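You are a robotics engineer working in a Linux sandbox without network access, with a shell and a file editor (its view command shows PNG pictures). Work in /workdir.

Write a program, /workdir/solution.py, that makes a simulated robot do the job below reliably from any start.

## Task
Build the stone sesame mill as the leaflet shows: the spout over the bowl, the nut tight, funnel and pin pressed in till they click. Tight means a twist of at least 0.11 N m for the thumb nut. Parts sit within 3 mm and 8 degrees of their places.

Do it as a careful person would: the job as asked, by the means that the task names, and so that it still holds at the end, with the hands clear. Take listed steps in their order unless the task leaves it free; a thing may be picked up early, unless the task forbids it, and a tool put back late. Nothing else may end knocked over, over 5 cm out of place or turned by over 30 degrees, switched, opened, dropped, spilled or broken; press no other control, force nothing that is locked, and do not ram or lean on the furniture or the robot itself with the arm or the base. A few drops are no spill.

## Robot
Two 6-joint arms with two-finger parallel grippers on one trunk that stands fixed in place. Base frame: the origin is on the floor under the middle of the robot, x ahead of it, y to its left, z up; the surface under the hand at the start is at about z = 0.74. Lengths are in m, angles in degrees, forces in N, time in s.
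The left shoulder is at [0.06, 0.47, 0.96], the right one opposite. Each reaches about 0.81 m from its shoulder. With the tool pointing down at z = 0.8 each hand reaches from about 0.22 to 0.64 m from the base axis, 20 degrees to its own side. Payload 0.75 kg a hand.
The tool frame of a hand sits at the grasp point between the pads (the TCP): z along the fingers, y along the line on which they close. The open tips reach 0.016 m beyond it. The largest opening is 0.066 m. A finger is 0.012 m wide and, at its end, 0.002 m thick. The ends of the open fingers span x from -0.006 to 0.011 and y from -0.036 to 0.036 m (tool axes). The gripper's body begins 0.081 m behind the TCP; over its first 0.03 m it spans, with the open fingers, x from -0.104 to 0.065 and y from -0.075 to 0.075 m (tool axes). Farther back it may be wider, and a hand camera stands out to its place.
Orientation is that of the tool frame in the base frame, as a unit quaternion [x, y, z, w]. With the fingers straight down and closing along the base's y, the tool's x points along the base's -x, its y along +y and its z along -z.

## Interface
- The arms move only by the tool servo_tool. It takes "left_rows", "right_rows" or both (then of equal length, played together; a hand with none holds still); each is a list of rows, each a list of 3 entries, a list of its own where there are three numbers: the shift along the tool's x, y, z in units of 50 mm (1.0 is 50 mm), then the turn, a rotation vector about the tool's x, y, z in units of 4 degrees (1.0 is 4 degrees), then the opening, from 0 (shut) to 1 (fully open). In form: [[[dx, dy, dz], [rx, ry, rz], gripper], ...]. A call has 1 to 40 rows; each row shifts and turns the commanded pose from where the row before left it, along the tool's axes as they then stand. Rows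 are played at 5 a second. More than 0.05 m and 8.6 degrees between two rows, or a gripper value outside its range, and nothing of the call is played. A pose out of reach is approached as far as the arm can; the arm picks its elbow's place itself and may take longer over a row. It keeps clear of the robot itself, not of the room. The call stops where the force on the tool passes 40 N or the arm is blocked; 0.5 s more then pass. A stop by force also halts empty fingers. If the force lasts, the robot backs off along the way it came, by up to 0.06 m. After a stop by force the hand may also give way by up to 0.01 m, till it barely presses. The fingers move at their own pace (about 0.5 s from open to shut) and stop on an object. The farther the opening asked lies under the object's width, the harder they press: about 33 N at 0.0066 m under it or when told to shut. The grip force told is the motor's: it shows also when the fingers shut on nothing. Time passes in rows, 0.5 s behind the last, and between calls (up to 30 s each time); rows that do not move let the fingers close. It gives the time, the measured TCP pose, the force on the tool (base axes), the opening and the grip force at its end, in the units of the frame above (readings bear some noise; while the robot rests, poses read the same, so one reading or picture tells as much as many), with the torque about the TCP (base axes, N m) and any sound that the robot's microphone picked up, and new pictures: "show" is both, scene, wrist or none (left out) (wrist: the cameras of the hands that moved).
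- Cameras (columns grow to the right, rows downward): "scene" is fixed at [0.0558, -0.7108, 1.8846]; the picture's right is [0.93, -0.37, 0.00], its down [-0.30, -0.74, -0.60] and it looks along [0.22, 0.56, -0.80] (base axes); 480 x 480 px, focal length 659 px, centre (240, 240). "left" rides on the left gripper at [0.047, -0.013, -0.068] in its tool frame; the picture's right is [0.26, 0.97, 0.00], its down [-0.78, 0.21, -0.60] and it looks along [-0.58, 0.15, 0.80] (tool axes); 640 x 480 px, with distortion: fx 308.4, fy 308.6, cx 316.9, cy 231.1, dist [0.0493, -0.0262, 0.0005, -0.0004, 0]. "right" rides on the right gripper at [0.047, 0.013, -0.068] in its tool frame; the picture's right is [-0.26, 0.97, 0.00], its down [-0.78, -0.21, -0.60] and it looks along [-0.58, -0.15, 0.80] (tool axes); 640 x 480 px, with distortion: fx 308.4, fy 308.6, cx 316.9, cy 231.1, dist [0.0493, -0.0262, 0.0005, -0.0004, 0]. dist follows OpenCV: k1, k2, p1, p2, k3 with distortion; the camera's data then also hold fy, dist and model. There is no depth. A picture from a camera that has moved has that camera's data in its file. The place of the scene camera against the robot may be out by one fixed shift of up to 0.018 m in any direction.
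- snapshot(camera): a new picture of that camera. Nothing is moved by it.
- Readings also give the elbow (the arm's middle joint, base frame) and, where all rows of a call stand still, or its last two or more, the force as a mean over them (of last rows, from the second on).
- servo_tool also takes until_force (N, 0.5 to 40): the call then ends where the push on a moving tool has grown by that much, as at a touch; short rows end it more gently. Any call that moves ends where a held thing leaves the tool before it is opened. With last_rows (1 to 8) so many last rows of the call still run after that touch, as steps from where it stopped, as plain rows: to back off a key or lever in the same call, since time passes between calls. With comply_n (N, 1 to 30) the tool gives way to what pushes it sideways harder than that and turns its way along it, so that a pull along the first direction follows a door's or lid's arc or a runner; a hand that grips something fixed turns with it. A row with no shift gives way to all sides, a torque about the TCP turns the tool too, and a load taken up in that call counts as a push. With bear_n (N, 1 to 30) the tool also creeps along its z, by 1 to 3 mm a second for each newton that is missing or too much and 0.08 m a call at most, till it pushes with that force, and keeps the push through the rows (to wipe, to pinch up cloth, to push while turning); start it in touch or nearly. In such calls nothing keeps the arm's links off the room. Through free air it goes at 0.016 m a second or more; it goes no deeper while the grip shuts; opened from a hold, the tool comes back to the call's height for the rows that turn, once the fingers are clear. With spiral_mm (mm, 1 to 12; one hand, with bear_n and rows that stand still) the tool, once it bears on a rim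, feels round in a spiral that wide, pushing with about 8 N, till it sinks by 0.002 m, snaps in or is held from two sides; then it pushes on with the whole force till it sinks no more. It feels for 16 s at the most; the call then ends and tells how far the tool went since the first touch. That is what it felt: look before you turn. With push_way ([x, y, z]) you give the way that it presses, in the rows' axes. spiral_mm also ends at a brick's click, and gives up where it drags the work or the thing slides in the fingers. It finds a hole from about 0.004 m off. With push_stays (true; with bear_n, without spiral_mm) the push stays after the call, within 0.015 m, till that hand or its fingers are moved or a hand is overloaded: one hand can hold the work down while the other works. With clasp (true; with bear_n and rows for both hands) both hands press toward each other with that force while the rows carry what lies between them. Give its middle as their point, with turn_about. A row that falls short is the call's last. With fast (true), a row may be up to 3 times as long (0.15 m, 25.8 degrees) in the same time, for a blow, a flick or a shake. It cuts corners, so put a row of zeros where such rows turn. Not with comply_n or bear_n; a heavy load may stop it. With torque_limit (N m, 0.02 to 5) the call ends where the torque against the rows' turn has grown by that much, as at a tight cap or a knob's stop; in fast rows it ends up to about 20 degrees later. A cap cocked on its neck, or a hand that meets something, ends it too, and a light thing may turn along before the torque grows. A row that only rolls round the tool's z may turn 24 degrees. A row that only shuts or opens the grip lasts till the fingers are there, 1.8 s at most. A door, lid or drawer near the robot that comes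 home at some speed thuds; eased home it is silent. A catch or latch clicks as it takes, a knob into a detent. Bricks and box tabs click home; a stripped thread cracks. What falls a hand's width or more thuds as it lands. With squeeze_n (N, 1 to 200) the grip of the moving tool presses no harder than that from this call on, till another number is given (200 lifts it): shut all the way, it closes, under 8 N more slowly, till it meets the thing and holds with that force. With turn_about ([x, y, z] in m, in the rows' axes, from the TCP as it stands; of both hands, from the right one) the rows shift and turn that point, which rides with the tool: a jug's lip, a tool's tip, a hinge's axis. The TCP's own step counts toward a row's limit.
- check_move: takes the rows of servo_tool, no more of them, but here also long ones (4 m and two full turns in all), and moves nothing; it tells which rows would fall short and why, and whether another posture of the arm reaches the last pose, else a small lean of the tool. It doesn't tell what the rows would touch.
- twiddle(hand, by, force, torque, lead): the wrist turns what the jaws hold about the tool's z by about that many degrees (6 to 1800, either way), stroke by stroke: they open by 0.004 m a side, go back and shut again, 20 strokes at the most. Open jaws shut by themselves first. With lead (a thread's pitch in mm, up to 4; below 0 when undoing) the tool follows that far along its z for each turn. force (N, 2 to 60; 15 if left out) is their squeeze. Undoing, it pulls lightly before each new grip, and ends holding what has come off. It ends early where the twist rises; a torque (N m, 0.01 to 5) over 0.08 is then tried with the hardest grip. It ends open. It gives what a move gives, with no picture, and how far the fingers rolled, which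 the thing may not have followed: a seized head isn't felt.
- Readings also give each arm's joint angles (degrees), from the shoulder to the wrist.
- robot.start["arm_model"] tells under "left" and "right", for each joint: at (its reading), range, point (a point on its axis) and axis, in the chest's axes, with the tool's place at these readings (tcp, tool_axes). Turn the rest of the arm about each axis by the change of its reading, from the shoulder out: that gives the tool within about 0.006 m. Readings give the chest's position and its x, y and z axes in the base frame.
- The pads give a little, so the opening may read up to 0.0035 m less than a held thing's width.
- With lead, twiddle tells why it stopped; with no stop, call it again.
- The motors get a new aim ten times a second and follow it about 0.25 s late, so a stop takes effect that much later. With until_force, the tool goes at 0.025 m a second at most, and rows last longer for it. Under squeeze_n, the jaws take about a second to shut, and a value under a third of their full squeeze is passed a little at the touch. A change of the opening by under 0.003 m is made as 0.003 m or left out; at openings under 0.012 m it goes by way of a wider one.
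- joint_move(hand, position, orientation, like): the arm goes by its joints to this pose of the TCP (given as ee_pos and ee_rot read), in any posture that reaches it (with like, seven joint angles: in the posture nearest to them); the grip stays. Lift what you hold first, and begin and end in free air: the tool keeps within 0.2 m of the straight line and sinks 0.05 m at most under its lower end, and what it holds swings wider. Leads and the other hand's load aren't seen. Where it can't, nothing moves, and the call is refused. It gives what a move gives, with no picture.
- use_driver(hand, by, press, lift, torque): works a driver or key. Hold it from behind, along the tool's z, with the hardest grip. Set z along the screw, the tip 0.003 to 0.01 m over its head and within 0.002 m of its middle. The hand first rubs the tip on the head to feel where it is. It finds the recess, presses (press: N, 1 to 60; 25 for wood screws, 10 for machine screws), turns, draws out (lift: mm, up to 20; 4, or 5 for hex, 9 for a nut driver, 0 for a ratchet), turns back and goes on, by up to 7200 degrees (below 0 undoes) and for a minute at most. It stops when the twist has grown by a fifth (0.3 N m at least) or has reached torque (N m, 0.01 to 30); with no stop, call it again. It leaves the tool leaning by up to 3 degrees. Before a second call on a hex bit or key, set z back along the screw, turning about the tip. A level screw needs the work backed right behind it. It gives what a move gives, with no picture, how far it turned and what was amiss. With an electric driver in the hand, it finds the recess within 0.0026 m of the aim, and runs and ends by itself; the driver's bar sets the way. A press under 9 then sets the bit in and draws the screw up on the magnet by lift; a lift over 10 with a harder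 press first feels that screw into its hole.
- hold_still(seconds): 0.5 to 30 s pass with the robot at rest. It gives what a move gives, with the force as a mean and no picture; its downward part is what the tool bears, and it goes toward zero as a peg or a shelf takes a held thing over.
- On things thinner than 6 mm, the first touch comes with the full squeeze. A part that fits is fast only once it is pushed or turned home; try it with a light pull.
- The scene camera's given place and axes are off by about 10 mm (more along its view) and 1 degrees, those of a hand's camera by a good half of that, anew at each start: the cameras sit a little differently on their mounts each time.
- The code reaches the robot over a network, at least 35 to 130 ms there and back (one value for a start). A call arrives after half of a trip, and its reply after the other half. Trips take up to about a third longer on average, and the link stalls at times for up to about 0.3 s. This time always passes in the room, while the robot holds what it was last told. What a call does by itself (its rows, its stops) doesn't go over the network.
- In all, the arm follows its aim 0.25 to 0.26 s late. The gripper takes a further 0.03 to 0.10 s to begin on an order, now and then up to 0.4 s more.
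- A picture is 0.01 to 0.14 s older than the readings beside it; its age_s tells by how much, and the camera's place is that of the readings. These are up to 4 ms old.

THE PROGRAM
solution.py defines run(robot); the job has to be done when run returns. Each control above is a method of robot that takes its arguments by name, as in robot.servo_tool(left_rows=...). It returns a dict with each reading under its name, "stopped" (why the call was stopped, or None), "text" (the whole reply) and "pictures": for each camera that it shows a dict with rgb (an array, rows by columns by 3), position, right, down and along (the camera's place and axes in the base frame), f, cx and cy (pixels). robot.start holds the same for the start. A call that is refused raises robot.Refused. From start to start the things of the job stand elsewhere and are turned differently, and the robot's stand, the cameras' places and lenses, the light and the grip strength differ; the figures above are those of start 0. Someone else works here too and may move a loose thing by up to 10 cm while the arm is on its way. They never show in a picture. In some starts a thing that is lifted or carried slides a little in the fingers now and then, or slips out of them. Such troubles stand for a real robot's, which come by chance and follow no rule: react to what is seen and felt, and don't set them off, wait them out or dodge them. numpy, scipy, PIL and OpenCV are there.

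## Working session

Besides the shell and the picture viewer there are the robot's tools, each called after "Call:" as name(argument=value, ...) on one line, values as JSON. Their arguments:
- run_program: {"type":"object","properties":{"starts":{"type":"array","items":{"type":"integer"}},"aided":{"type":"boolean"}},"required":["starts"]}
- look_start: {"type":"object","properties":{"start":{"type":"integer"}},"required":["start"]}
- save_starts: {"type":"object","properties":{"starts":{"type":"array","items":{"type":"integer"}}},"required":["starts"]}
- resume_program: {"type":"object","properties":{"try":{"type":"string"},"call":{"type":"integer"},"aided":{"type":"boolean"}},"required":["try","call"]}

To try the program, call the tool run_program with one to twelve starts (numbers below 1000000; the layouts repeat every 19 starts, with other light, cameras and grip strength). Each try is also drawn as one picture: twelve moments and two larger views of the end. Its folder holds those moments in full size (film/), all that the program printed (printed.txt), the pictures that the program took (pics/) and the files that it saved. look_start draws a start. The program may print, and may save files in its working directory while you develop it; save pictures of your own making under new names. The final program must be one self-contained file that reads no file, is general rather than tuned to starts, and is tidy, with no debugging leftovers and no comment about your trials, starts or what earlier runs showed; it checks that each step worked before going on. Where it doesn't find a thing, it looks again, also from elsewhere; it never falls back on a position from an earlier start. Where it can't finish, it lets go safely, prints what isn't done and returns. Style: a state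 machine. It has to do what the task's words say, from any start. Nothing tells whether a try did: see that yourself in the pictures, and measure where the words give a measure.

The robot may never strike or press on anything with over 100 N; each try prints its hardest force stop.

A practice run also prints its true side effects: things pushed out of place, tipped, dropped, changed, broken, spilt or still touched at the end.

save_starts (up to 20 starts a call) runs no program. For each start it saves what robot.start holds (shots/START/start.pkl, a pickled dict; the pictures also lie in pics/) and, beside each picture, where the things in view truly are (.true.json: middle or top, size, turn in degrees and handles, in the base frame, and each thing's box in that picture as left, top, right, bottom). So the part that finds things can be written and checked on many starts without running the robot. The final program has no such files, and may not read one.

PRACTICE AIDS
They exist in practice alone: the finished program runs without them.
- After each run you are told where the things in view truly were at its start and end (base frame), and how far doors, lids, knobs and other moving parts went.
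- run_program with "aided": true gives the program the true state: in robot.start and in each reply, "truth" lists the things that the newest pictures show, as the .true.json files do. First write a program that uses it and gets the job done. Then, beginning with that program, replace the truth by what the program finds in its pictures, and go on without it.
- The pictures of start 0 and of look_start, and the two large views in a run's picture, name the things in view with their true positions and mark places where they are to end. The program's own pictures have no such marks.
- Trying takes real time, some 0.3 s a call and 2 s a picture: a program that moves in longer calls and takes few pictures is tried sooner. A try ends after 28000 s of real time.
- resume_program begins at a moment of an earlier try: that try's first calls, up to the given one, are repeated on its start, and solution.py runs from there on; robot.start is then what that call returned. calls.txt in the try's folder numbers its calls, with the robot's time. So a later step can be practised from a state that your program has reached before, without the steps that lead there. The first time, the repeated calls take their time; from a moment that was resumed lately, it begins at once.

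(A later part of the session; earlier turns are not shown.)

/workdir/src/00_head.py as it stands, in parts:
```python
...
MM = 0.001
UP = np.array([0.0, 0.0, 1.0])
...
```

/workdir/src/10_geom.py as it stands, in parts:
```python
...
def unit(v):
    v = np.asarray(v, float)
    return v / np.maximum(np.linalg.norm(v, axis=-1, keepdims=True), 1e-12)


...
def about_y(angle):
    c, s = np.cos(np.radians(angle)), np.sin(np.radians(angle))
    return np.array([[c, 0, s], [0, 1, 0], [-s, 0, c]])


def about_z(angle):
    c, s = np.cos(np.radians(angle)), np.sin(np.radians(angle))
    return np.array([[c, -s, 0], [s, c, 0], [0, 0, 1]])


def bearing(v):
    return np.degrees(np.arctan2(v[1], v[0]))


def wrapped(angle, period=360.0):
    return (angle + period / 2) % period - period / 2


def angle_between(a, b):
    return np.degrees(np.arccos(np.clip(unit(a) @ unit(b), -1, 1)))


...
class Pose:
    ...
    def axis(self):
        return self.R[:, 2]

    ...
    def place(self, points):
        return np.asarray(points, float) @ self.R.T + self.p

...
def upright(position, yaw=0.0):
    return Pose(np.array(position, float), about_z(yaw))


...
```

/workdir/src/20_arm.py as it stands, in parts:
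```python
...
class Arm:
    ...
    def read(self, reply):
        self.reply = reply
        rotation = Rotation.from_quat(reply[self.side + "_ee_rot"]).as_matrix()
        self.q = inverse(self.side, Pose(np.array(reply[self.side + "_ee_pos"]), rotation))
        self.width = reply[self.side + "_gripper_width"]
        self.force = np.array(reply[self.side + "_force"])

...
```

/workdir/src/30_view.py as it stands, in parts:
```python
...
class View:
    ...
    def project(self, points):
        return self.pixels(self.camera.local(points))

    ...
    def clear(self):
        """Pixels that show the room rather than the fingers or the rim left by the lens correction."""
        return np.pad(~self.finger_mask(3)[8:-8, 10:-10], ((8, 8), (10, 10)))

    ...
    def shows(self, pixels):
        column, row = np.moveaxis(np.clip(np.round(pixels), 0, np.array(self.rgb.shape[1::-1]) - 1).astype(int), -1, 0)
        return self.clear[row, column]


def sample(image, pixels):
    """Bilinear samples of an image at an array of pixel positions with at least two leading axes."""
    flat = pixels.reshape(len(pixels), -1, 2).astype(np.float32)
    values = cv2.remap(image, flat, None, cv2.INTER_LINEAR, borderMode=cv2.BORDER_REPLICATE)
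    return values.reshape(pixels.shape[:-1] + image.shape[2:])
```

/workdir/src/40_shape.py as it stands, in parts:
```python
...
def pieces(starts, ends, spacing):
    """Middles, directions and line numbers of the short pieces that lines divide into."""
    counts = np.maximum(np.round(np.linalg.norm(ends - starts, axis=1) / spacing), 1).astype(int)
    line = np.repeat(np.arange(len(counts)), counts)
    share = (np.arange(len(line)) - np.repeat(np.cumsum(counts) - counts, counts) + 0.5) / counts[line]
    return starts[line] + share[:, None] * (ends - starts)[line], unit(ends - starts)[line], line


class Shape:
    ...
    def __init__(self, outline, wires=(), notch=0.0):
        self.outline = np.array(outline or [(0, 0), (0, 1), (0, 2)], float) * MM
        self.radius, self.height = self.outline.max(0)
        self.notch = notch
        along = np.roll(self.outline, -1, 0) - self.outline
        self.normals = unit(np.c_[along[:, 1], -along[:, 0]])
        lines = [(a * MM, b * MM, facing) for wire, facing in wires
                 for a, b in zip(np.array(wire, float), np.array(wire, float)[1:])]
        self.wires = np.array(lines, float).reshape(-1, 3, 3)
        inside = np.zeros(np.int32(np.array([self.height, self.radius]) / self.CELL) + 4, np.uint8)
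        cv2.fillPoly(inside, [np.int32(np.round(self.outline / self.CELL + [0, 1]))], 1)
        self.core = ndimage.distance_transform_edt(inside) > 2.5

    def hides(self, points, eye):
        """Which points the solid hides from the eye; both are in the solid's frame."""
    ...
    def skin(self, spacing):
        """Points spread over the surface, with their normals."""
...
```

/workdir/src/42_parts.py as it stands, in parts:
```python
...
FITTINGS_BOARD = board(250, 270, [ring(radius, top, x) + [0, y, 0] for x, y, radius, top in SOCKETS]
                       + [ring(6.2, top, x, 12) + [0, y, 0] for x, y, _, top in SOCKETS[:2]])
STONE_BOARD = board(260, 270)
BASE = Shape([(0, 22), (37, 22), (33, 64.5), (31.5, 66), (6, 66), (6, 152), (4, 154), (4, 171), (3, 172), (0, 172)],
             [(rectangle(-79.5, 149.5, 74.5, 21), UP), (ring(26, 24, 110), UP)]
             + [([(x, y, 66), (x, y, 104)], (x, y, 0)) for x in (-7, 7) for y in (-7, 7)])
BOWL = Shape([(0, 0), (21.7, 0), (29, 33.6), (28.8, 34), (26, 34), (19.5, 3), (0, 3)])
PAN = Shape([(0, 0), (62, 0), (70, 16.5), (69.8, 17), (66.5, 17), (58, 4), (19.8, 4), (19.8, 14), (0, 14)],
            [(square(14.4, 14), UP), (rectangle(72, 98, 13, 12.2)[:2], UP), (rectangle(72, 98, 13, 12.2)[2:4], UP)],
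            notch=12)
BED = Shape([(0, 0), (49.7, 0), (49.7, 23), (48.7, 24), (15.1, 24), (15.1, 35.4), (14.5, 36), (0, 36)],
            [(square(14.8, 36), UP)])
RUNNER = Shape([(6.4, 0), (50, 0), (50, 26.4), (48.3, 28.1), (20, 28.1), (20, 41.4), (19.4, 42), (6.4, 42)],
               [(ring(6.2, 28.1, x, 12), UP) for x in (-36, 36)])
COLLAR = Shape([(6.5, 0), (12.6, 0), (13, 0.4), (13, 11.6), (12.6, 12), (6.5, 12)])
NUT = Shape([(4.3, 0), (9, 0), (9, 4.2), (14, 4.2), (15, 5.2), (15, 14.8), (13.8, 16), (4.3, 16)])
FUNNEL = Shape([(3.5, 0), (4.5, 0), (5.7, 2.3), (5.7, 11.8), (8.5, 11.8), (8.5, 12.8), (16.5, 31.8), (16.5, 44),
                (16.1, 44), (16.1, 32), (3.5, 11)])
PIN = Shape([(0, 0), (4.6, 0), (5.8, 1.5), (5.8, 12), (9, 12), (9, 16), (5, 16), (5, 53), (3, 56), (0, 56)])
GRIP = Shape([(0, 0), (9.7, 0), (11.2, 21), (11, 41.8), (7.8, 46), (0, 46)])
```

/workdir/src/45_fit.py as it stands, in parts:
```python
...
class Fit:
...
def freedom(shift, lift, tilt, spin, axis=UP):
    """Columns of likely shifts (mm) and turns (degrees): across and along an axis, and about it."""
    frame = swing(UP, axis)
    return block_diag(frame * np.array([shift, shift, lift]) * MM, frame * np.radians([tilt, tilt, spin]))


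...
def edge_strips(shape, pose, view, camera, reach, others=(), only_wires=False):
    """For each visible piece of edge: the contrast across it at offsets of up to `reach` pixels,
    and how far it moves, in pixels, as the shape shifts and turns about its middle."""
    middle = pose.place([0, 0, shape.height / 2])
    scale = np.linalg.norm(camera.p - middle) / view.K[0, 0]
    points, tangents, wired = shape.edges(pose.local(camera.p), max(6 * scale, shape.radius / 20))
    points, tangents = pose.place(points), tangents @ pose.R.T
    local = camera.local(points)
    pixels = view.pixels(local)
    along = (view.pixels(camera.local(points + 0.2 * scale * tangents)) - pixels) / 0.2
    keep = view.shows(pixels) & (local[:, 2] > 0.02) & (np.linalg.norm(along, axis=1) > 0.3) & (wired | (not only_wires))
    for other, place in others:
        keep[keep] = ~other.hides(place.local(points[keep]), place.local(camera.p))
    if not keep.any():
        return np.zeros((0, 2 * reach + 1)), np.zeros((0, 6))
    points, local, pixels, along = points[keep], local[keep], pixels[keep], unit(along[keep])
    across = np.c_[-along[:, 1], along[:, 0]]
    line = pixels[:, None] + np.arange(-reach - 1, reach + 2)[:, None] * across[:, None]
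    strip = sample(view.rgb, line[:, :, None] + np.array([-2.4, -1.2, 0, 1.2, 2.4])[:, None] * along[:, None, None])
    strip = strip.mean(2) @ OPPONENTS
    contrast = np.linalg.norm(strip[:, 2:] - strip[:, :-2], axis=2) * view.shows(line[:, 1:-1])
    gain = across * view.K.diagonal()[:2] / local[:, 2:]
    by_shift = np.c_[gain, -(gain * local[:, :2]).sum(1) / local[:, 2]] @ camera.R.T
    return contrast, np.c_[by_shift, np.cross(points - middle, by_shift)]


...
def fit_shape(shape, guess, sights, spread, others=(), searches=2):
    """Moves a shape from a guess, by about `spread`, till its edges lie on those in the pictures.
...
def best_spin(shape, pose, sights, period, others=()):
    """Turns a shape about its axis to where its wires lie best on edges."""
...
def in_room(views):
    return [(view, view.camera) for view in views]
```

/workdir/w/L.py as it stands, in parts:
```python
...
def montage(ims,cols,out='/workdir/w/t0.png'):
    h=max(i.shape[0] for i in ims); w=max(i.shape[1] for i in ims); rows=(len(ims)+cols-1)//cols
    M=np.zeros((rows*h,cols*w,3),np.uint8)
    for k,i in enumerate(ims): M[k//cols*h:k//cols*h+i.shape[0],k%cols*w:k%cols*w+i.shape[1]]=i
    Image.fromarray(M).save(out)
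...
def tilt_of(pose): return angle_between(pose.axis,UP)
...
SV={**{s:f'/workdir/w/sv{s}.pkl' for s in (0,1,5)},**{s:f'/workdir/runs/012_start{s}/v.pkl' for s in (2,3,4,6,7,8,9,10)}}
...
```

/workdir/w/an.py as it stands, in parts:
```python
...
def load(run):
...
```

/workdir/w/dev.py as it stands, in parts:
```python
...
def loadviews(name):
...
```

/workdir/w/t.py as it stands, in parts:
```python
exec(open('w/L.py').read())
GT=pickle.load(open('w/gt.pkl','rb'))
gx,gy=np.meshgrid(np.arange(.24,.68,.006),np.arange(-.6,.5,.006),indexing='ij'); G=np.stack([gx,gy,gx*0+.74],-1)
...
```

```bash
cd /workdir; cat >> src/42_parts.py <<'E'
@dataclass(frozen=True, eq=False)
class Kind:
    """What is known of a thing beforehand.

    `tone` is the mean and spread of its log red/green, green/blue and brightness against the table's;
    `tilts` are the angles at which its axis may rest; `period` is the turn that leaves it looking alike.
    """
    name: str
    shape: Shape
    tone: tuple
    tilts: tuple = (0,)
    period: int = 0


TABLE_TOP = 0.74
TABLE_TONE = ((0.0, 0.0, -0.05), (0.03, 0.03, 0.25))
WOOD_TONE = ((0.18, 0.14, -0.42), (0.04, 0.04, 0.2))
STONE_TONE = ((0.03, 0.03, -0.2), (0.025, 0.025, 0.3))

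base = Kind("base", BASE, ((0.01, -0.04, -0.68), (0.03, 0.03, 0.25)), period=360)
fittings_board = Kind("fittings board", FITTINGS_BOARD, WOOD_TONE, period=360)
stone_board = Kind("millstone board", STONE_BOARD, WOOD_TONE, period=180)
bowl = Kind("bowl", BOWL, ((-0.02, 0.02, -0.05), (0.03, 0.03, 0.4)), (0, 16))
pan = Kind("catch pan", PAN, ((0.43, 0.23, -0.65), (0.11, 0.11, 0.4)), (0, 5), 360)
bed = Kind("furrowed stone", BED, STONE_TONE, (0, 7), 90)
runner = Kind("runner stone", RUNNER, STONE_TONE, (0, 7), 180)
collar = Kind("brass collar", COLLAR, ((0.27, 0.9, -0.75), (0.1, 0.3, 0.5)), (0, 25, 48, 90))
nut = Kind("thumb nut", NUT, ((0.0, -0.03, -0.8), (0.035, 0.035, 0.35)), (0, 22, 45, 90, 180))
funnel = Kind("funnel", FUNNEL, ((0.57, 0.58, -0.85), (0.22, 0.2, 0.65)), (71, 55, 0, 180))
pin = Kind("handle pin", PIN, ((0.06, 0.04, -0.3), (0.05, 0.05, 0.5)), (96, 80, 0))
grip = Kind("wooden grip", GRIP, ((0.38, 0.41, -0.4), (0.055, 0.08, 0.35)), (0, 90))

FIXED = (base, fittings_board, stone_board)
LOOSE = (pan, runner, bed, bowl, funnel, grip, collar, nut, pin)


E
cat > src/50_find.py <<'E'
# ---------------------------------------------------------------- finding things on the table

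AREA_CORNER, AREA_SIZE = np.array([0.19, -0.70]), np.array([0.56, 1.40])


def log_tones(rgb):
    red, green, blue = np.moveaxis(np.log(np.asarray(rgb, np.float32) + 4), -1, 0)
    return np.stack([red - green, green - blue, (red + green + blue) / 3], -1)


def table_tones(view):
    """Tones at a grid of spots on the table's plane that the view shows."""
    spots = np.stack(np.meshgrid(np.arange(0.24, 0.68, 0.008), np.arange(-0.6, 0.5, 0.008), TABLE_TOP), -1).reshape(-1, 3)
    local = view.camera.local(spots)
    pixels = view.pixels(local)
    return log_tones(sample(view.rgb, pixels[None])[0][view.shows(pixels) & (local[:, 2] > 0.05)])


def colour_cast(views):
    """A camera's tone of the grey table, which is the brightest and least brown large surface."""
    tones = np.vstack([table_tones(view) for view in views])
    plain = tones @ [-3, -3, 1]
    return np.median(tones[plain > np.percentile(plain, 65)], 0)


def white_of(view):
    tones = table_tones(view)
    grey = tones[np.abs(tones[:, :2] - view.arm.cast[:2]).max(1) < 0.05, 2]
    return np.r_[view.arm.cast[:2], np.percentile(grey, 60) if len(grey) > 60 else view.arm.cast[2]].astype(np.float32)


def tone_chance(tones, tone):
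    """How likely the tones belong to a thing of this tone rather than to table, board or anything else."""
    def density(mean, spread):
        return (1 + (((tones - np.float32(mean)) / np.float32(spread)) ** 2).sum(-1) / 5) ** -4 / np.prod(spread)

    own = density(*tone)
    return own / (own + sum(density(*other) for other in (TABLE_TONE, WOOD_TONE) if other is not tone) + 2)


class Mosaic:
    """Several views laid on one level plane: their tones, and the edges on which they agree."""

    def __init__(self, views, level, cell):
        self.cell = cell
        size = np.round(AREA_SIZE / cell).astype(int)
        spots = np.dstack([*np.meshgrid(*(AREA_CORNER[k] + cell * np.arange(size[k]) for k in (0, 1)), indexing="ij"),
                           np.full(size, level)])
        total, self.tones = np.zeros(size, np.float32), np.zeros((*size, 3), np.float32)
        self.edges = np.zeros((2, *size), np.float32)
        for view in views:
            camera = view.camera
            local = camera.local(spots).astype(np.float32)
            pixels = view.pixels(local)
            shown = cv2.erode(np.uint8(view.shows(pixels) & (local[..., 2] > 0.05)), np.ones((5, 5), np.uint8))
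            weight = shown * np.float32((camera.p[2] - level) / np.linalg.norm(local, axis=-1)) ** 4
            tones = log_tones(sample(cv2.GaussianBlur(view.rgb, (0, 0), 400 * cell), pixels)) - white_of(view)
            dx, dy = (cv2.Sobel(tones, -1, *order, scale=0.25) for order in ((0, 1), (1, 0)))
            xx, yy, xy = (np.einsum("ijk,ijk->ij", a, b) for a, b in ((dx, dx), (dy, dy), (dx, dy)))
            self.edges += weight * np.array([xx - yy, 2 * xy]) / (xx + yy + 0.1 ** 2)
            self.tones += weight[..., None] * tones
            total += weight
        self.seen = total > 0.05
        self.edges /= total + 0.05
        self.tones /= total[..., None] + 1e-6

    def match(self, chance, points, tangents):
        """For every cell: how well edges and tone there fit a thing with this outline from above."""
        half = int(np.abs(points[:, :2]).max() / self.cell) + 2
        cells = np.round(points[:, :2] / self.cell).astype(np.int32) + half
        doubled = 2 * np.arctan2(tangents[:, 0], -tangents[:, 1])
        agreement = 0
        for edges, part in zip(self.edges, (np.cos(doubled), np.sin(doubled))):
            kernel = np.zeros((2 * half + 1,) * 2, np.float32)
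            np.add.at(kernel, tuple(cells.T), part / len(cells))
            agreement = agreement + cv2.filter2D(edges, -1, kernel, borderType=cv2.BORDER_CONSTANT)
        inside = cv2.fillConvexPoly(np.zeros_like(kernel), cv2.convexHull(cells[:, ::-1].copy()), 1)
        tone = cv2.filter2D(chance, -1, inside / inside.sum(), borderType=cv2.BORDER_CONSTANT)
        return np.maximum(agreement, 0) * (tone + 0.03)


def resting(kind, rotation, x, y):
    """The pose of a thing that is turned so and rests, on table or board, with its middle over x, y."""
    (r, z), axis = kind.shape.outline.T, rotation[:, 2]
    lowest = (z * axis[2] - r * np.hypot(axis[0], axis[1])).min() if kind in LOOSE else 4 * MM
    foot = np.array([x, y, 0]) - axis * [1, 1, 0] * kind.shape.height / 2
    return Pose(foot + UP * (TABLE_TOP + 4 * MM - lowest), rotation)


def attitudes(kind, tilts):
    if kind in FIXED:
        return [about_z(yaw) for yaw in range(0, kind.period, 4)]
    return [about_z(heading) @ about_y(tilt) for tilt in tilts
            for heading in range(0, 360, 360 if tilt % 180 == 0 else 60 if tilt < 50 else 20)]


def middle_of(kind, pose):
    return pose.place([0, 0, kind.shape.height / 2])


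def showing(views, point, most=6):
    """The views that show a point from nearest."""
    local = [(view, view.camera.local(point)) for view in views]
    near = [(np.linalg.norm(p), n) for n, (view, p) in enumerate(local) if p[2] > 0.03 and view.shows(view.pixels(p))]
    return [views[n] for distance, n in sorted(near)[:most] if distance < 0.5]


def tone_agreement(kind, pose, views):
    points, normals = kind.shape.skin(max(2 * MM, kind.shape.radius / 8))
    chances = []
    for view in views:
        eye = pose.local(view.camera.p)
        facing = points[((unit(eye - points) * normals).sum(1) > 0.4) & ~kind.shape.hides(points, eye)]
        pixels = view.project(pose.place(facing))
        if view.shows(pixels).any():
            tones = log_tones(sample(view.rgb, pixels[view.shows(pixels)][None])[0]) - white_of(view)
            chances.append(tone_chance(tones, kind.tone))
    return np.concatenate(chances).mean() if chances else 0.0


class Finder:
    """Looks for things in a set of views."""

    def __init__(self, views):
        self.views, self.mosaics = views, {}

    def guesses(self, kind, allowed, count):
        """The likeliest poses of a thing, at places apart from each other."""
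        cell = 2 * MM if kind in LOOSE and kind.shape.radius < 0.04 else 4 * MM
        rotations, best, chances = attitudes(kind, [t for t in kind.tilts if t == 0 or t > 60]), None, {}
        for number, rotation in enumerate(rotations):
            pose = resting(kind, rotation, 0, 0)
            points, tangents, _ = kind.shape.edges(pose.local([0, 0.001, 1.1]), cell)
            points, tangents = pose.place(points), tangents @ rotation.T
            level = round(np.median(points[:, 2]) / 0.008 - 0.5) * 0.008 + 0.004
            if (level, cell) not in self.mosaics:
                self.mosaics[level, cell] = Mosaic(self.views, level, cell)
            mosaic = self.mosaics[level, cell]
            if level not in chances:
                chances[level] = tone_chance(mosaic.tones, kind.tone).astype(np.float32) * mosaic.seen
            score = mosaic.match(chances[level], points, tangents)
            if best is None:
                best, which = score, np.zeros(score.shape, int)
            which[score > best] = number
            best = np.maximum(best, score)
        peaks = np.argwhere((best == ndimage.maximum_filter(best, int(0.03 / cell))) & (best > 0.01))
        peaks = peaks[np.argsort(-best[tuple(peaks.T)])]
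        found = ((resting(kind, rotations[which[i, j]], *(AREA_CORNER + cell * np.array([i, j]))), best[i, j])
                 for i, j in peaks)
        return list(itertools.islice(((pose, score) for pose, score in found if allowed(middle_of(kind, pose))), count))

    def settle(self, kind, guess):
        """Fits a thing near a guess, trying the ways in which it may rest there."""
        if kind in FIXED:
            sights = in_room(self.views)
            turns = range(0, kind.period, 90) if kind is not base else [0]
            fits = [fit_shape(kind.shape, guess @ upright([0, 0, 0], yaw), sights, freedom(4, 2, 0.2, 2)) for yaw in turns]
            return max(fits, key=lambda fit: fit.support)
        middle = middle_of(kind, guess)
        sights = in_room(showing(self.views, middle, 4))
        if not sights:
            return Fit(guess, 0.0, 0, np.eye(6))
        near = [r for r in attitudes(kind, kind.tilts) if angle_between(r[:, 2], guess.axis) % 150 < 50
                or r[2, 2] > 0.99 or kind is collar]
        fits = []
        for rotation in [guess.R] + near:
            pose, level = resting(kind, rotation, *middle[:2]), abs(rotation[2, 2]) > 0.9999
            if kind.period:
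                pose = best_spin(kind.shape, pose, sights, kind.period)
            tilt = 0.5 if level else min(9.0, 0.2 / kind.shape.radius)
            fit = fit_shape(kind.shape, pose, sights, freedom(3, 3.5, tilt, 2 if kind.period else tilt))
            fits.append(replace(fit, support=fit.support * (1.0 if level or kind.tilts[0] else 0.93)))
        return max(fits, key=lambda fit: fit.support)

    def find(self, kind, allowed):
        """The fit of a thing whose middle is where `allowed` says it may be, or None."""
        guesses = self.guesses(kind, allowed, 3)
        best, best_merit = None, 0.0
        for guess, score in guesses:
            if score > 0.45 * guesses[0][1]:
                fit = self.settle(kind, guess)
                tone = tone_agreement(kind, fit.pose, showing(self.views, middle_of(kind, fit.pose), 4)) if kind in LOOSE else 1
                merit = fit.support * tone ** 0.3 * score ** 0.3
                self.log.append((kind.name, middle_of(kind, fit.pose).round(3), round(float(score), 3), round(fit.support, 2), round(float(tone), 2), round(merit, 3)))  # DEV
                if merit > best_merit:
                    best, best_merit = fit, merit
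        return best

    log = []  # DEV


E
python3 - <<'E'
s=open('/workdir/src/45_fit.py').read()
s=s.replace("max(6 * scale, shape.radius / 20))","max(6 * scale, shape.radius / 20, shape.wire_length / 100))")
open('/workdir/src/45_fit.py','w').write(s)
s=open('/workdir/src/40_shape.py').read()
s=s.replace("""        inside = np.zeros""","""        self.wire_length = np.linalg.norm(self.wires[:, 1] - self.wires[:, 0], axis=1).sum()
        inside = np.zeros""")
s=s.replace("np.linalg.norm(ends - starts, axis=1) / spacing), 1)","np.linalg.norm(ends - starts, axis=1) / spacing), 1)")
open('/workdir/src/40_shape.py','w').write(s)
E
cat > w/det.py <<'E'
exec(open('w/L.py').read())
GT=pickle.load(open('w/gt.pkl','rb'))
for s in map(int,sys.argv[1:]):
    arms,V,D=loadviews(SV[s]); V=V[:18]
    for a in arms.values(): a.cast=colour_cast([v for v in V if v.arm is a])
    F=Finder(V); t0=time.time(); found={}; line=''
    for k in FIXED+LOOSE:
        S=next(n for n in GT[s] if globals()[n] is k.shape); g=Pose(*GT[s][S]); Finder.log.clear(); t=time.time()
        def allowed(p):
            if not(.22<p[0]<.72 and abs(p[1])<.66): return False
            if k in FIXED: return all(np.linalg.norm((p-q.p)[:2])>.15 for q in found.values())
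            return all(np.linalg.norm((p-middle_of(o,q))[:2])>o.shape.radius*.9 for o,q in found.items() if o not in FIXED[1:])
        f=F.find(k,allowed)
        if f is None: print(s,k.name,'NONE',Finder.log); continue
        found[k]=f.pose; d=np.linalg.norm(middle_of(k,f.pose)-middle_of(k,g))*1e3; a=angle_between(f.pose.axis,g.axis); y=wrapped(bearing(g.R.T@f.pose.R[:,0]),k.period) if k.period else 0
        line+=' %s %.2f(%.1fs)'%(S[:4],max(l[-1] for l in Finder.log),time.time()-t)
        if d>2 or a>4 or abs(y)>3: print('  ',s,k.name,'d %.1f a %.1f y %.1f'%(d,a,y),'tilt %.0f/%.0f'%(tilt_of(f.pose),tilt_of(g)),middle_of(k,g).round(3),[l[1:] for l in Finder.log])
        elif len(Finder.log)>1: line+='[%.2f]'%sorted(l[-1] for l in Finder.log)[-2]
    print(s,'%.0fs'%(time.time()-t0),line,flush=True)
E
export OMP_NUM_THREADS=1 OPENBLAS_NUM_THREADS=1; (python3 w/det.py 0 1 2 3 4 5 > w/o1.txt 2>&1 &); python3 w/det.py 6 7 8 9 10; sleep 25; cat w/o1.txt
```

```text
   6 furrowed stone d 0.5 a 1.1 y -9.8 tilt 6/6 [0.63  0.438 0.767] [(array([0.63 , 0.439, 0.768]), 0.27, np.float64(0.48), 0.85, np.float64(0.31)), (array([ 0.577, -0.004,  0.766]), 0.156, np.float64(0.13), 0.66, np.float64(0.064)), (array([0.614, 0.466, 0.766]), 0.155, np.float64(0.12), 0.79, np.float64(0.062))]
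   6 funnel d 17.7 a 105.6 y 0.0 tilt 56/71 [ 0.616 -0.193  0.763] [(array([ 0.388, -0.444,  0.764]), 0.243, np.float64(0.15), 0.26, np.float64(0.067)), (array([ 0.476, -0.645,  0.768]), 0.237, np.float64(0.09), 0.67, np.float64(0.051)), (array([ 0.624, -0.177,  0.764]), 0.237, np.float64(0.22), 0.66, np.float64(0.123))]
   6 handle pin d 504.2 a 131.2 y 0.0 tilt 87/96 [ 0.468 -0.263  0.758] [(array([ 0.245, -0.194,  0.772]), 0.224, np.float64(0.11), 0.14, np.float64(0.04)), (array([0.588, 0.459, 0.769]), 0.206, np.float64(0.13), 0.75, np.float64(0.073)), (array([0.687, 0.191, 0.752]), 0.182, np.float64(0.25), 0.83, np.float64(0.145))]
6 25s  BASE 0.36(1.4s)[0.20] FITT 0.34(2.5s)[0.13] STON 0.28(1.0s)[0.14] PAN 0.37(2.7s) RUNN 0.34(4.6s)[0.17] BED 0.31(2.3s) BOWL 0.45(0.9s) FUNN 0.12(3.0s) GRIP 0.47(1.1s)[0.15] COLL 0.40(2.0s)[0.13] NUT 0.56(1.5s)[0.19] PIN 0.14(1.6s)
   7 funnel d 20.4 a 110.3 y 0.0 tilt 180/70 [ 0.481 -0.382  0.75 ] [(array([ 0.524, -0.347,  0.759]), 0.236, np.float64(0.13), 0.22, np.float64(0.054)), (array([ 0.47 , -0.38 ,  0.767]), 0.222, np.float64(0.15), 0.53, np.float64(0.078)), (array([ 0.452, -0.393,  0.769]), 0.209, np.float64(0.12), 0.32, np.float64(0.055))]
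   7 thumb nut d 503.4 a 54.1 y 0.0 tilt 59/51 [ 0.396 -0.351  0.752] [(array([ 0.394, -0.352,  0.755]), 0.45, np.float64(0.43), 0.82, np.float64(0.323)), (array([0.663, 0.034, 0.754]), 0.351, np.float64(0.47), 0.08, np.float64(0.164)), (array([0.686, 0.061, 0.761]), 0.344, np.float64(0.5), 0.9, np.float64(0.353))]
   7 handle pin d 247.4 a 93.5 y 0.0 tilt 0/94 [ 0.469 -0.2    0.754] [(array([ 0.673, -0.019,  0.771]), 0.203, np.float64(0.18), 0.46, np.float64(0.091)), (array([ 0.691, -0.092,  0.771]), 0.192, np.float64(0.2), 0.65, np.float64(0.108)), (array([ 0.239, -0.079,  0.768]), 0.184, np.float64(0.13), 0.45, np.float64(0.061))]
7 20s  BASE 0.33(1.4s)[0.20] FITT 0.30(2.1s)[0.10] STON 0.31(1.0s)[0.19] PAN 0.49(2.1s) RUNN 0.40(3.2s)[0.19] BED 0.36(0.8s) BOWL 0.42(1.0s)[0.19] FUNN 0.08(2.4s) GRIP 0.49(0.7s) COLL 0.29(2.4s)[0.26] NUT 0.35(1.4s) PIN 0.11(1.3s)
   8 thumb nut d 0.2 a 5.6 y 0.0 tilt 6/0 [ 0.376 -0.355  0.755] [(array([ 0.375, -0.355,  0.755]), 0.436, np.float64(0.45), 0.79, np.float64(0.328)), (array([ 0.243, -0.123,  0.765]), 0.405, np.float64(0.42), 0.91, np.float64(0.311)), (array([0.488, 0.441, 0.758]), 0.337, np.float64(0.26), 0.72, np.float64(0.168))]
   8 handle pin d 374.8 a 16.3 y 0.0 tilt 83/96 [ 0.455 -0.367  0.755] [(array([ 0.667, -0.058,  0.759]), 0.22, np.float64(0.27), 0.83, np.float64(0.164)), (array([0.228, 0.369, 0.774]), 0.197, np.float64(0.06), 0.23, np.float64(0.025)), (array([0.655, 0.055, 0.771]), 0.196, np.float64(0.18), 0.63, np.float64(0.095))]
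8 21s  BASE 0.35(1.4s)[0.23] FITT 0.33(2.1s)[0.16] STON 0.40(1.0s)[0.20] PAN 0.45(2.8s) RUNN 0.44(3.3s)[0.24] BED 0.41(0.8s) BOWL 0.38(0.9s) FUNN 0.39(2.9s)[0.07] GRIP 0.43(0.9s)[0.09] COLL 0.32(1.6s)[0.27] NUT 0.33(1.4s) PIN 0.16(1.7s)
   9 furrowed stone d 1.0 a 1.1 y -18.6 tilt 10/11 [0.535 0.43  0.763] [(array([0.535, 0.43 , 0.764]), 0.29, np.float64(0.4), 0.76, np.float64(0.257)), (array([ 0.65 , -0.201,  0.758]), 0.156, np.float64(0.18), 0.6, np.float64(0.088)), (array([0.672, 0.11 , 0.766]), 0.143, np.float64(0.17), 0.7, np.float64(0.085))]
   9 funnel d 254.3 a 109.1 y 0.0 tilt 180/71 [ 0.512 -0.155  0.76 ] [(array([ 0.347, -0.349,  0.759]), 0.342, np.float64(0.17), 0.3, np.float64(0.084)), (array([ 0.503, -0.155,  0.773]), 0.28, np.float64(0.14), 0.58, np.float64(0.08)), (array([ 0.435, -0.635,  0.761]), 0.181, np.float64(0.09), 0.78, np.float64(0.051))]
   9 brass collar d 413.9 a 100.1 y 0.0 tilt 100/0 [ 0.347 -0.349  0.754] [(array([ 0.645, -0.589,  0.752]), 0.344, np.float64(0.26), 0.61, np.float64(0.16)), (array([ 0.678, -0.597,  0.755]), 0.338, np.float64(0.58), 0.71, np.float64(0.379)), (array([ 0.44 , -0.655,  0.75 ]), 0.301, np.float64(0.26), 0.84, np.float64(0.171))]
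   9 handle pin d 233.8 a 96.0 y 0.0 tilt 0/96 [ 0.387 -0.245  0.756] [(array([ 0.619, -0.226,  0.77 ]), 0.17, np.float64(0.2), 0.8, np.float64(0.109)), (array([ 0.693, -0.235,  0.774]), 0.167, np.float64(0.16), 0.73, np.float64(0.082)), (array([0.623, 0.009, 0.771]), 0.159, np.float64(0.21), 0.51, np.float64(0.098))]
9 23s  BASE 0.33(1.4s)[0.20] FITT 0.35(2.5s)[0.13] STON 0.36(1.0s)[0.20] PAN 0.43(2.9s) RUNN 0.35(3.4s)[0.13] BED 0.26(2.2s) BOWL 0.48(0.9s) FUNN 0.08(2.6s) GRIP 0.57(0.8s)[0.17] COLL 0.38(2.1s) NUT 0.42(1.5s)[0.27] PIN 0.11(1.3s)
   10 brass collar d 0.7 a 10.8 y 0.0 tilt 11/0 [ 0.484 -0.233  0.756] [(array([ 0.484, -0.232,  0.756]), 0.662, np.float64(0.36), 0.81, np.float64(0.297)), (array([ 0.444, -0.614,  0.754]), 0.374, np.float64(0.14), 0.77, np.float64(0.093)), (array([ 0.525, -0.616,  0.756]), 0.358, np.float64(0.15), 0.71, np.float64(0.099))]
   10 thumb nut d 421.0 a 68.2 y 0.0 tilt 65/31 [ 0.277 -0.356  0.753] [(array([ 0.277, -0.356,  0.753]), 0.485, np.float64(0.4), 0.73, np.float64(0.293)), (array([ 0.651, -0.161,  0.762]), 0.422, np.float64(0.5), 0.91, np.float64(0.376)), (array([ 0.634, -0.024,  0.754]), 0.339, np.float64(0.34), 0.06, np.float64(0.106))]
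   10 handle pin d 323.4 a 94.1 y 0.0 tilt 0/94 [ 0.367 -0.256  0.758] [(array([0.653, 0.084, 0.771]), 0.208, np.float64(0.13), 0.36, np.float64(0.062)), (array([ 0.361, -0.646,  0.772]), 0.202, np.float64(0.1), 0.55, np.float64(0.052)), (array([ 0.679, -0.171,  0.769]), 0.176, np.float64(0.17), 0.55, np.float64(0.083))]
10 22s  BASE 0.30(1.4s)[0.20] FITT 0.23(2.0s)[0.12] STON 0.33(0.8s)[0.18] PAN 0.38(2.9s) RUNN 0.34(3.2s)[0.26] BED 0.42(0.8s) BOWL 0.38(1.1s)[0.16] FUNN 0.27(3.1s)[0.08] GRIP 0.34(1.1s)[0.16] COLL 0.30(2.6s) NUT 0.38(1.5s) PIN 0.08(1.3s)
   0 furrowed stone d 0.2 a 0.8 y 6.7 tilt 8/8 [0.518 0.453 0.768] [(array([0.518, 0.453, 0.768]), 0.376, np.float64(0.51), 0.83, np.float64(0.361))]
   0 funnel d 391.1 a 109.0 y 0.0 tilt 180/71 [ 0.614 -0.077  0.753] [(array([ 0.294, -0.302,  0.763]), 0.343, np.float64(0.17), 0.3, np.float64(0.084)), (array([ 0.609, -0.071,  0.763]), 0.206, np.float64(0.14), 0.54, np.float64(0.075)), (array([ 0.327, -0.633,  0.764]), 0.182, np.float64(0.12), 0.61, np.float64(0.064))]
   0 brass collar d 397.8 a 57.8 y 0.0 tilt 58/0 [ 0.294 -0.298  0.752] [(array([ 0.465, -0.657,  0.756]), 0.34, np.float64(0.45), 0.56, np.float64(0.272)), (array([ 0.586, -0.616,  0.755]), 0.32, np.float64(0.16), 0.77, np.float64(0.105)), (array([ 0.516, -0.623,  0.759]), 0.319, np.float64(0.1), 0.45, np.float64(0.055))]
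   0 thumb nut d 1.2 a 8.9 y 0.0 tilt 9/0 [ 0.464 -0.38   0.746] [(array([ 0.463, -0.38 ,  0.747]), 0.624, np.float64(0.5), 0.91, np.float64(0.425)), (array([ 0.668, -0.138,  0.76 ]), 0.377, np.float64(0.51), 0.92, np.float64(0.369)), (array([ 0.661, -0.018,  0.75 ]), 0.358, np.float64(0.38), 0.05, np.float64(0.113))]
   0 handle pin d 225.9 a 96.1 y 0.0 tilt 0/96 [ 0.461 -0.157  0.755] [(array([0.244, 0.128, 0.772]), 0.187, np.float64(0.14), 0.76, np.float64(0.075)), (array([ 0.242, -0.082,  0.77 ]), 0.173, np.float64(0.11), 0.64, np.float64(0.055)), (array([ 0.67 , -0.072,  0.772]), 0.157, np.float64(0.23), 0.52, np.float64(0.107))]
0 21s  BASE 0.33(1.4s)[0.21] FITT 0.28(2.7s)[0.12] STON 0.30(1.0s)[0.21] PAN 0.43(2.6s) RUNN 0.36(3.1s)[0.22] BED 0.36(0.8s) BOWL 0.45(1.0s)[0.20] FUNN 0.08(2.5s) GRIP 0.51(0.7s) COLL 0.27(2.6s) NUT 0.42(1.5s) PIN 0.11(1.3s)
   1 handle pin d 345.9 a 0.1 y 0.0 tilt 0/0 [ 0.541 -0.372  0.777] [(array([ 0.25 , -0.185,  0.774]), 0.329, np.float64(0.11), 0.75, np.float64(0.074)), (array([ 0.226, -0.131,  0.771]), 0.208, np.float64(0.11), 0.64, np.float64(0.062)), (array([ 0.251, -0.108,  0.773]), 0.205, np.float64(0.1), 0.38, np.float64(0.045))]
1 19s  BASE 0.37(1.4s)[0.23] FITT 0.36(2.5s)[0.13] STON 0.36(0.8s)[0.20] PAN 0.35(2.5s) RUNN 0.33(3.0s)[0.12] BED 0.24(1.1s)[0.07] BOWL 0.43(0.8s) FUNN 0.31(2.6s)[0.07] GRIP 0.60(0.7s) COLL 0.37(1.2s) NUT 0.56(0.9s) PIN 0.07(1.2s)
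   2 furrowed stone d 0.1 a 0.0 y 3.6 tilt 0/0 [0.611 0.414 0.765] [(array([0.611, 0.414, 0.765]), 0.344, np.float64(0.46), 0.77, np.float64(0.305))]
   2 thumb nut d 396.1 a 56.0 y 0.0 tilt 56/0 [0.353 0.018 0.748] [(array([0.353, 0.018, 0.748]), 0.482, np.float64(0.52), 0.57, np.float64(0.352)), (array([ 0.704, -0.03 ,  0.754]), 0.365, np.float64(0.41), 0.06, np.float64(0.127)), (array([ 0.714, -0.144,  0.763]), 0.364, np.float64(0.53), 0.93, np.float64(0.385))]
   2 handle pin d 707.9 a 152.3 y 0.0 tilt 89/97 [ 0.485 -0.293  0.757] [(array([ 0.243, -0.192,  0.772]), 0.223, np.float64(0.1), 0.1, np.float64(0.033)), (array([ 0.246, -0.066,  0.772]), 0.198, np.float64(0.09), 0.57, np.float64(0.048)), (array([0.228, 0.367, 0.754]), 0.193, np.float64(0.18), 0.63, np.float64(0.094))]
2 22s  BASE 0.36(1.3s)[0.23] FITT 0.34(2.0s)[0.12] STON 0.34(1.0s)[0.19] PAN 0.44(2.8s) RUNN 0.34(3.2s)[0.19] BED 0.30(0.8s) BOWL 0.39(0.9s) FUNN 0.28(3.1s)[0.10] GRIP 0.54(0.9s)[0.16] COLL 0.29(2.6s)[0.14] NUT 0.39(1.5s) PIN 0.09(1.6s)
   3 furrowed stone d 0.1 a 0.3 y -3.1 tilt 7/7 [0.528 0.383 0.766] [(array([0.528, 0.383, 0.766]), 0.332, np.float64(0.52), 0.75, np.float64(0.341)), (array([0.653, 0.212, 0.766]), 0.16, np.float64(0.19), 0.62, np.float64(0.096)), (array([ 0.616, -0.107,  0.77 ]), 0.15, np.float64(0.16), 0.58, np.float64(0.077))]
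   3 thumb nut d 0.9 a 5.7 y 0.0 tilt 6/0 [ 0.269 -0.042  0.749] [(array([ 0.27 , -0.042,  0.75 ]), 0.584, np.float64(0.52), 0.72, np.float64(0.401)), (array([ 0.592, -0.129,  0.762]), 0.36, np.float64(0.4), 0.85, np.float64(0.281)), (array([ 0.493, -0.008,  0.755]), 0.349, np.float64(0.18), 0.76, np.float64(0.12))]
   3 handle pin d 264.8 a 97.2 y 0.0 tilt 0/97 [ 0.378 -0.286  0.758] [(array([ 0.597, -0.136,  0.766]), 0.152, np.float64(0.24), 0.64, np.float64(0.119)), (array([ 0.613, -0.144,  0.777]), 0.148, np.float64(0.16), 0.63, np.float64(0.08)), (array([0.514, 0.432, 0.771]), 0.139, np.float64(0.16), 0.67, np.float64(0.077))]
3 23s  BASE 0.36(1.4s)[0.22] FITT 0.28(2.5s)[0.14] STON 0.37(0.8s)[0.24] PAN 0.47(2.7s) RUNN 0.36(3.2s)[0.18] BED 0.34(2.0s) BOWL 0.44(0.8s) FUNN 0.39(2.8s)[0.10] GRIP 0.52(1.2s)[0.10] COLL 0.29(2.4s)[0.13] NUT 0.40(1.5s) PIN 0.12(1.8s)
   4 furrowed stone d 0.5 a 0.6 y -8.3 tilt 9/9 [0.63  0.499 0.764] [(array([0.63 , 0.499, 0.763]), 0.226, np.float64(0.31), 0.85, np.float64(0.191)), (array([0.689, 0.225, 0.766]), 0.154, np.float64(0.13), 0.58, np.float64(0.063)), (array([0.626, 0.534, 0.76 ]), 0.153, np.float64(0.08), 0.85, np.float64(0.042))]
   4 brass collar d 0.7 a 10.7 y 0.0 tilt 11/0 [0.324 0.105 0.745] [(array([0.324, 0.105, 0.745]), 0.484, np.float64(0.32), 0.55, np.float64(0.218)), (array([ 0.493, -0.617,  0.753]), 0.386, np.float64(0.28), 0.69, np.float64(0.185)), (array([ 0.52 , -0.617,  0.753]), 0.385, np.float64(0.21), 0.64, np.float64(0.14))]
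   4 handle pin d 306.5 a 147.0 y 0.0 tilt 78/95 [ 0.411 -0.152  0.755] [(array([ 0.414, -0.652,  0.771]), 0.239, np.float64(0.18), 0.76, np.float64(0.108)), (array([0.564, 0.506, 0.75 ]), 0.225, np.float64(0.14), 0.78, np.float64(0.081)), (array([ 0.683, -0.01 ,  0.757]), 0.199, np.float64(0.29), 0.76, np.float64(0.167))]
4 22s  BASE 0.34(1.4s)[0.20] FITT 0.34(1.5s) STON 0.25(0.8s)[0.12] PAN 0.43(2.6s) RUNN 0.30(2.9s)[0.09] BED 0.19(2.0s) BOWL 0.42(0.9s)[0.22] FUNN 0.40(3.2s)[0.09] GRIP 0.51(1.1s)[0.14] COLL 0.22(2.5s) NUT 0.39(1.4s)[0.25] PIN 0.17(2.0s)
   5 furrowed stone d 0.7 a 1.3 y 3.7 tilt 6/7 [0.534 0.552 0.767] [(array([0.534, 0.552, 0.768]), 0.343, np.float64(0.42), 0.81, np.float64(0.284))]
   5 handle pin d 202.8 a 95.1 y 0.0 tilt 0/95 [ 0.439 -0.157  0.757] [(array([0.244, 0.148, 0.771]), 0.204, np.float64(0.1), 0.37, np.float64(0.046)), (array([ 0.245, -0.098,  0.772]), 0.179, np.float64(0.18), 0.57, np.float64(0.09)), (array([0.244, 0.09 , 0.771]), 0.167, np.float64(0.1), 0.25, np.float64(0.038))]
5 21s  BASE 0.33(1.3s)[0.22] FITT 0.31(2.5s)[0.15] STON 0.36(0.8s)[0.16] PAN 0.39(2.7s) RUNN 0.28(3.0s)[0.15] BED 0.28(0.8s) BOWL 0.29(1.0s)[0.21] FUNN 0.35(3.1s)[0.11] GRIP 0.49(1.1s)[0.13] COLL 0.35(2.6s)[0.14] NUT 0.50(1.3s)[0.30] PIN 0.09(1.3s)
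```

```bash
cd /workdir; cat > w/t.py <<'E'
exec(open('w/L.py').read())
ims=[]
for s in (7,6):
    arms,V,D=loadviews(SV[s]); V=V[:18]
    for a in arms.values(): a.cast=colour_cast([v for v in V if v.arm is a])
    m=Mosaic(V,.756,.002); t=m.tones; g=t[...,2]-(t[...,0]-t[...,1])/3; rgb=np.clip(170*np.exp(np.dstack([g+t[...,0],g,g-t[...,1]])),0,255)
    e=np.dstack([np.hypot(*m.edges)*255]*3)
    ims+=[cv2.resize(np.uint8(x[::-1,::-1]),None,fx=1.4,fy=1.4) for x in (rgb,e)]
montage(ims,2)
E
python3 w/t.py
```

```text
(no output)
```

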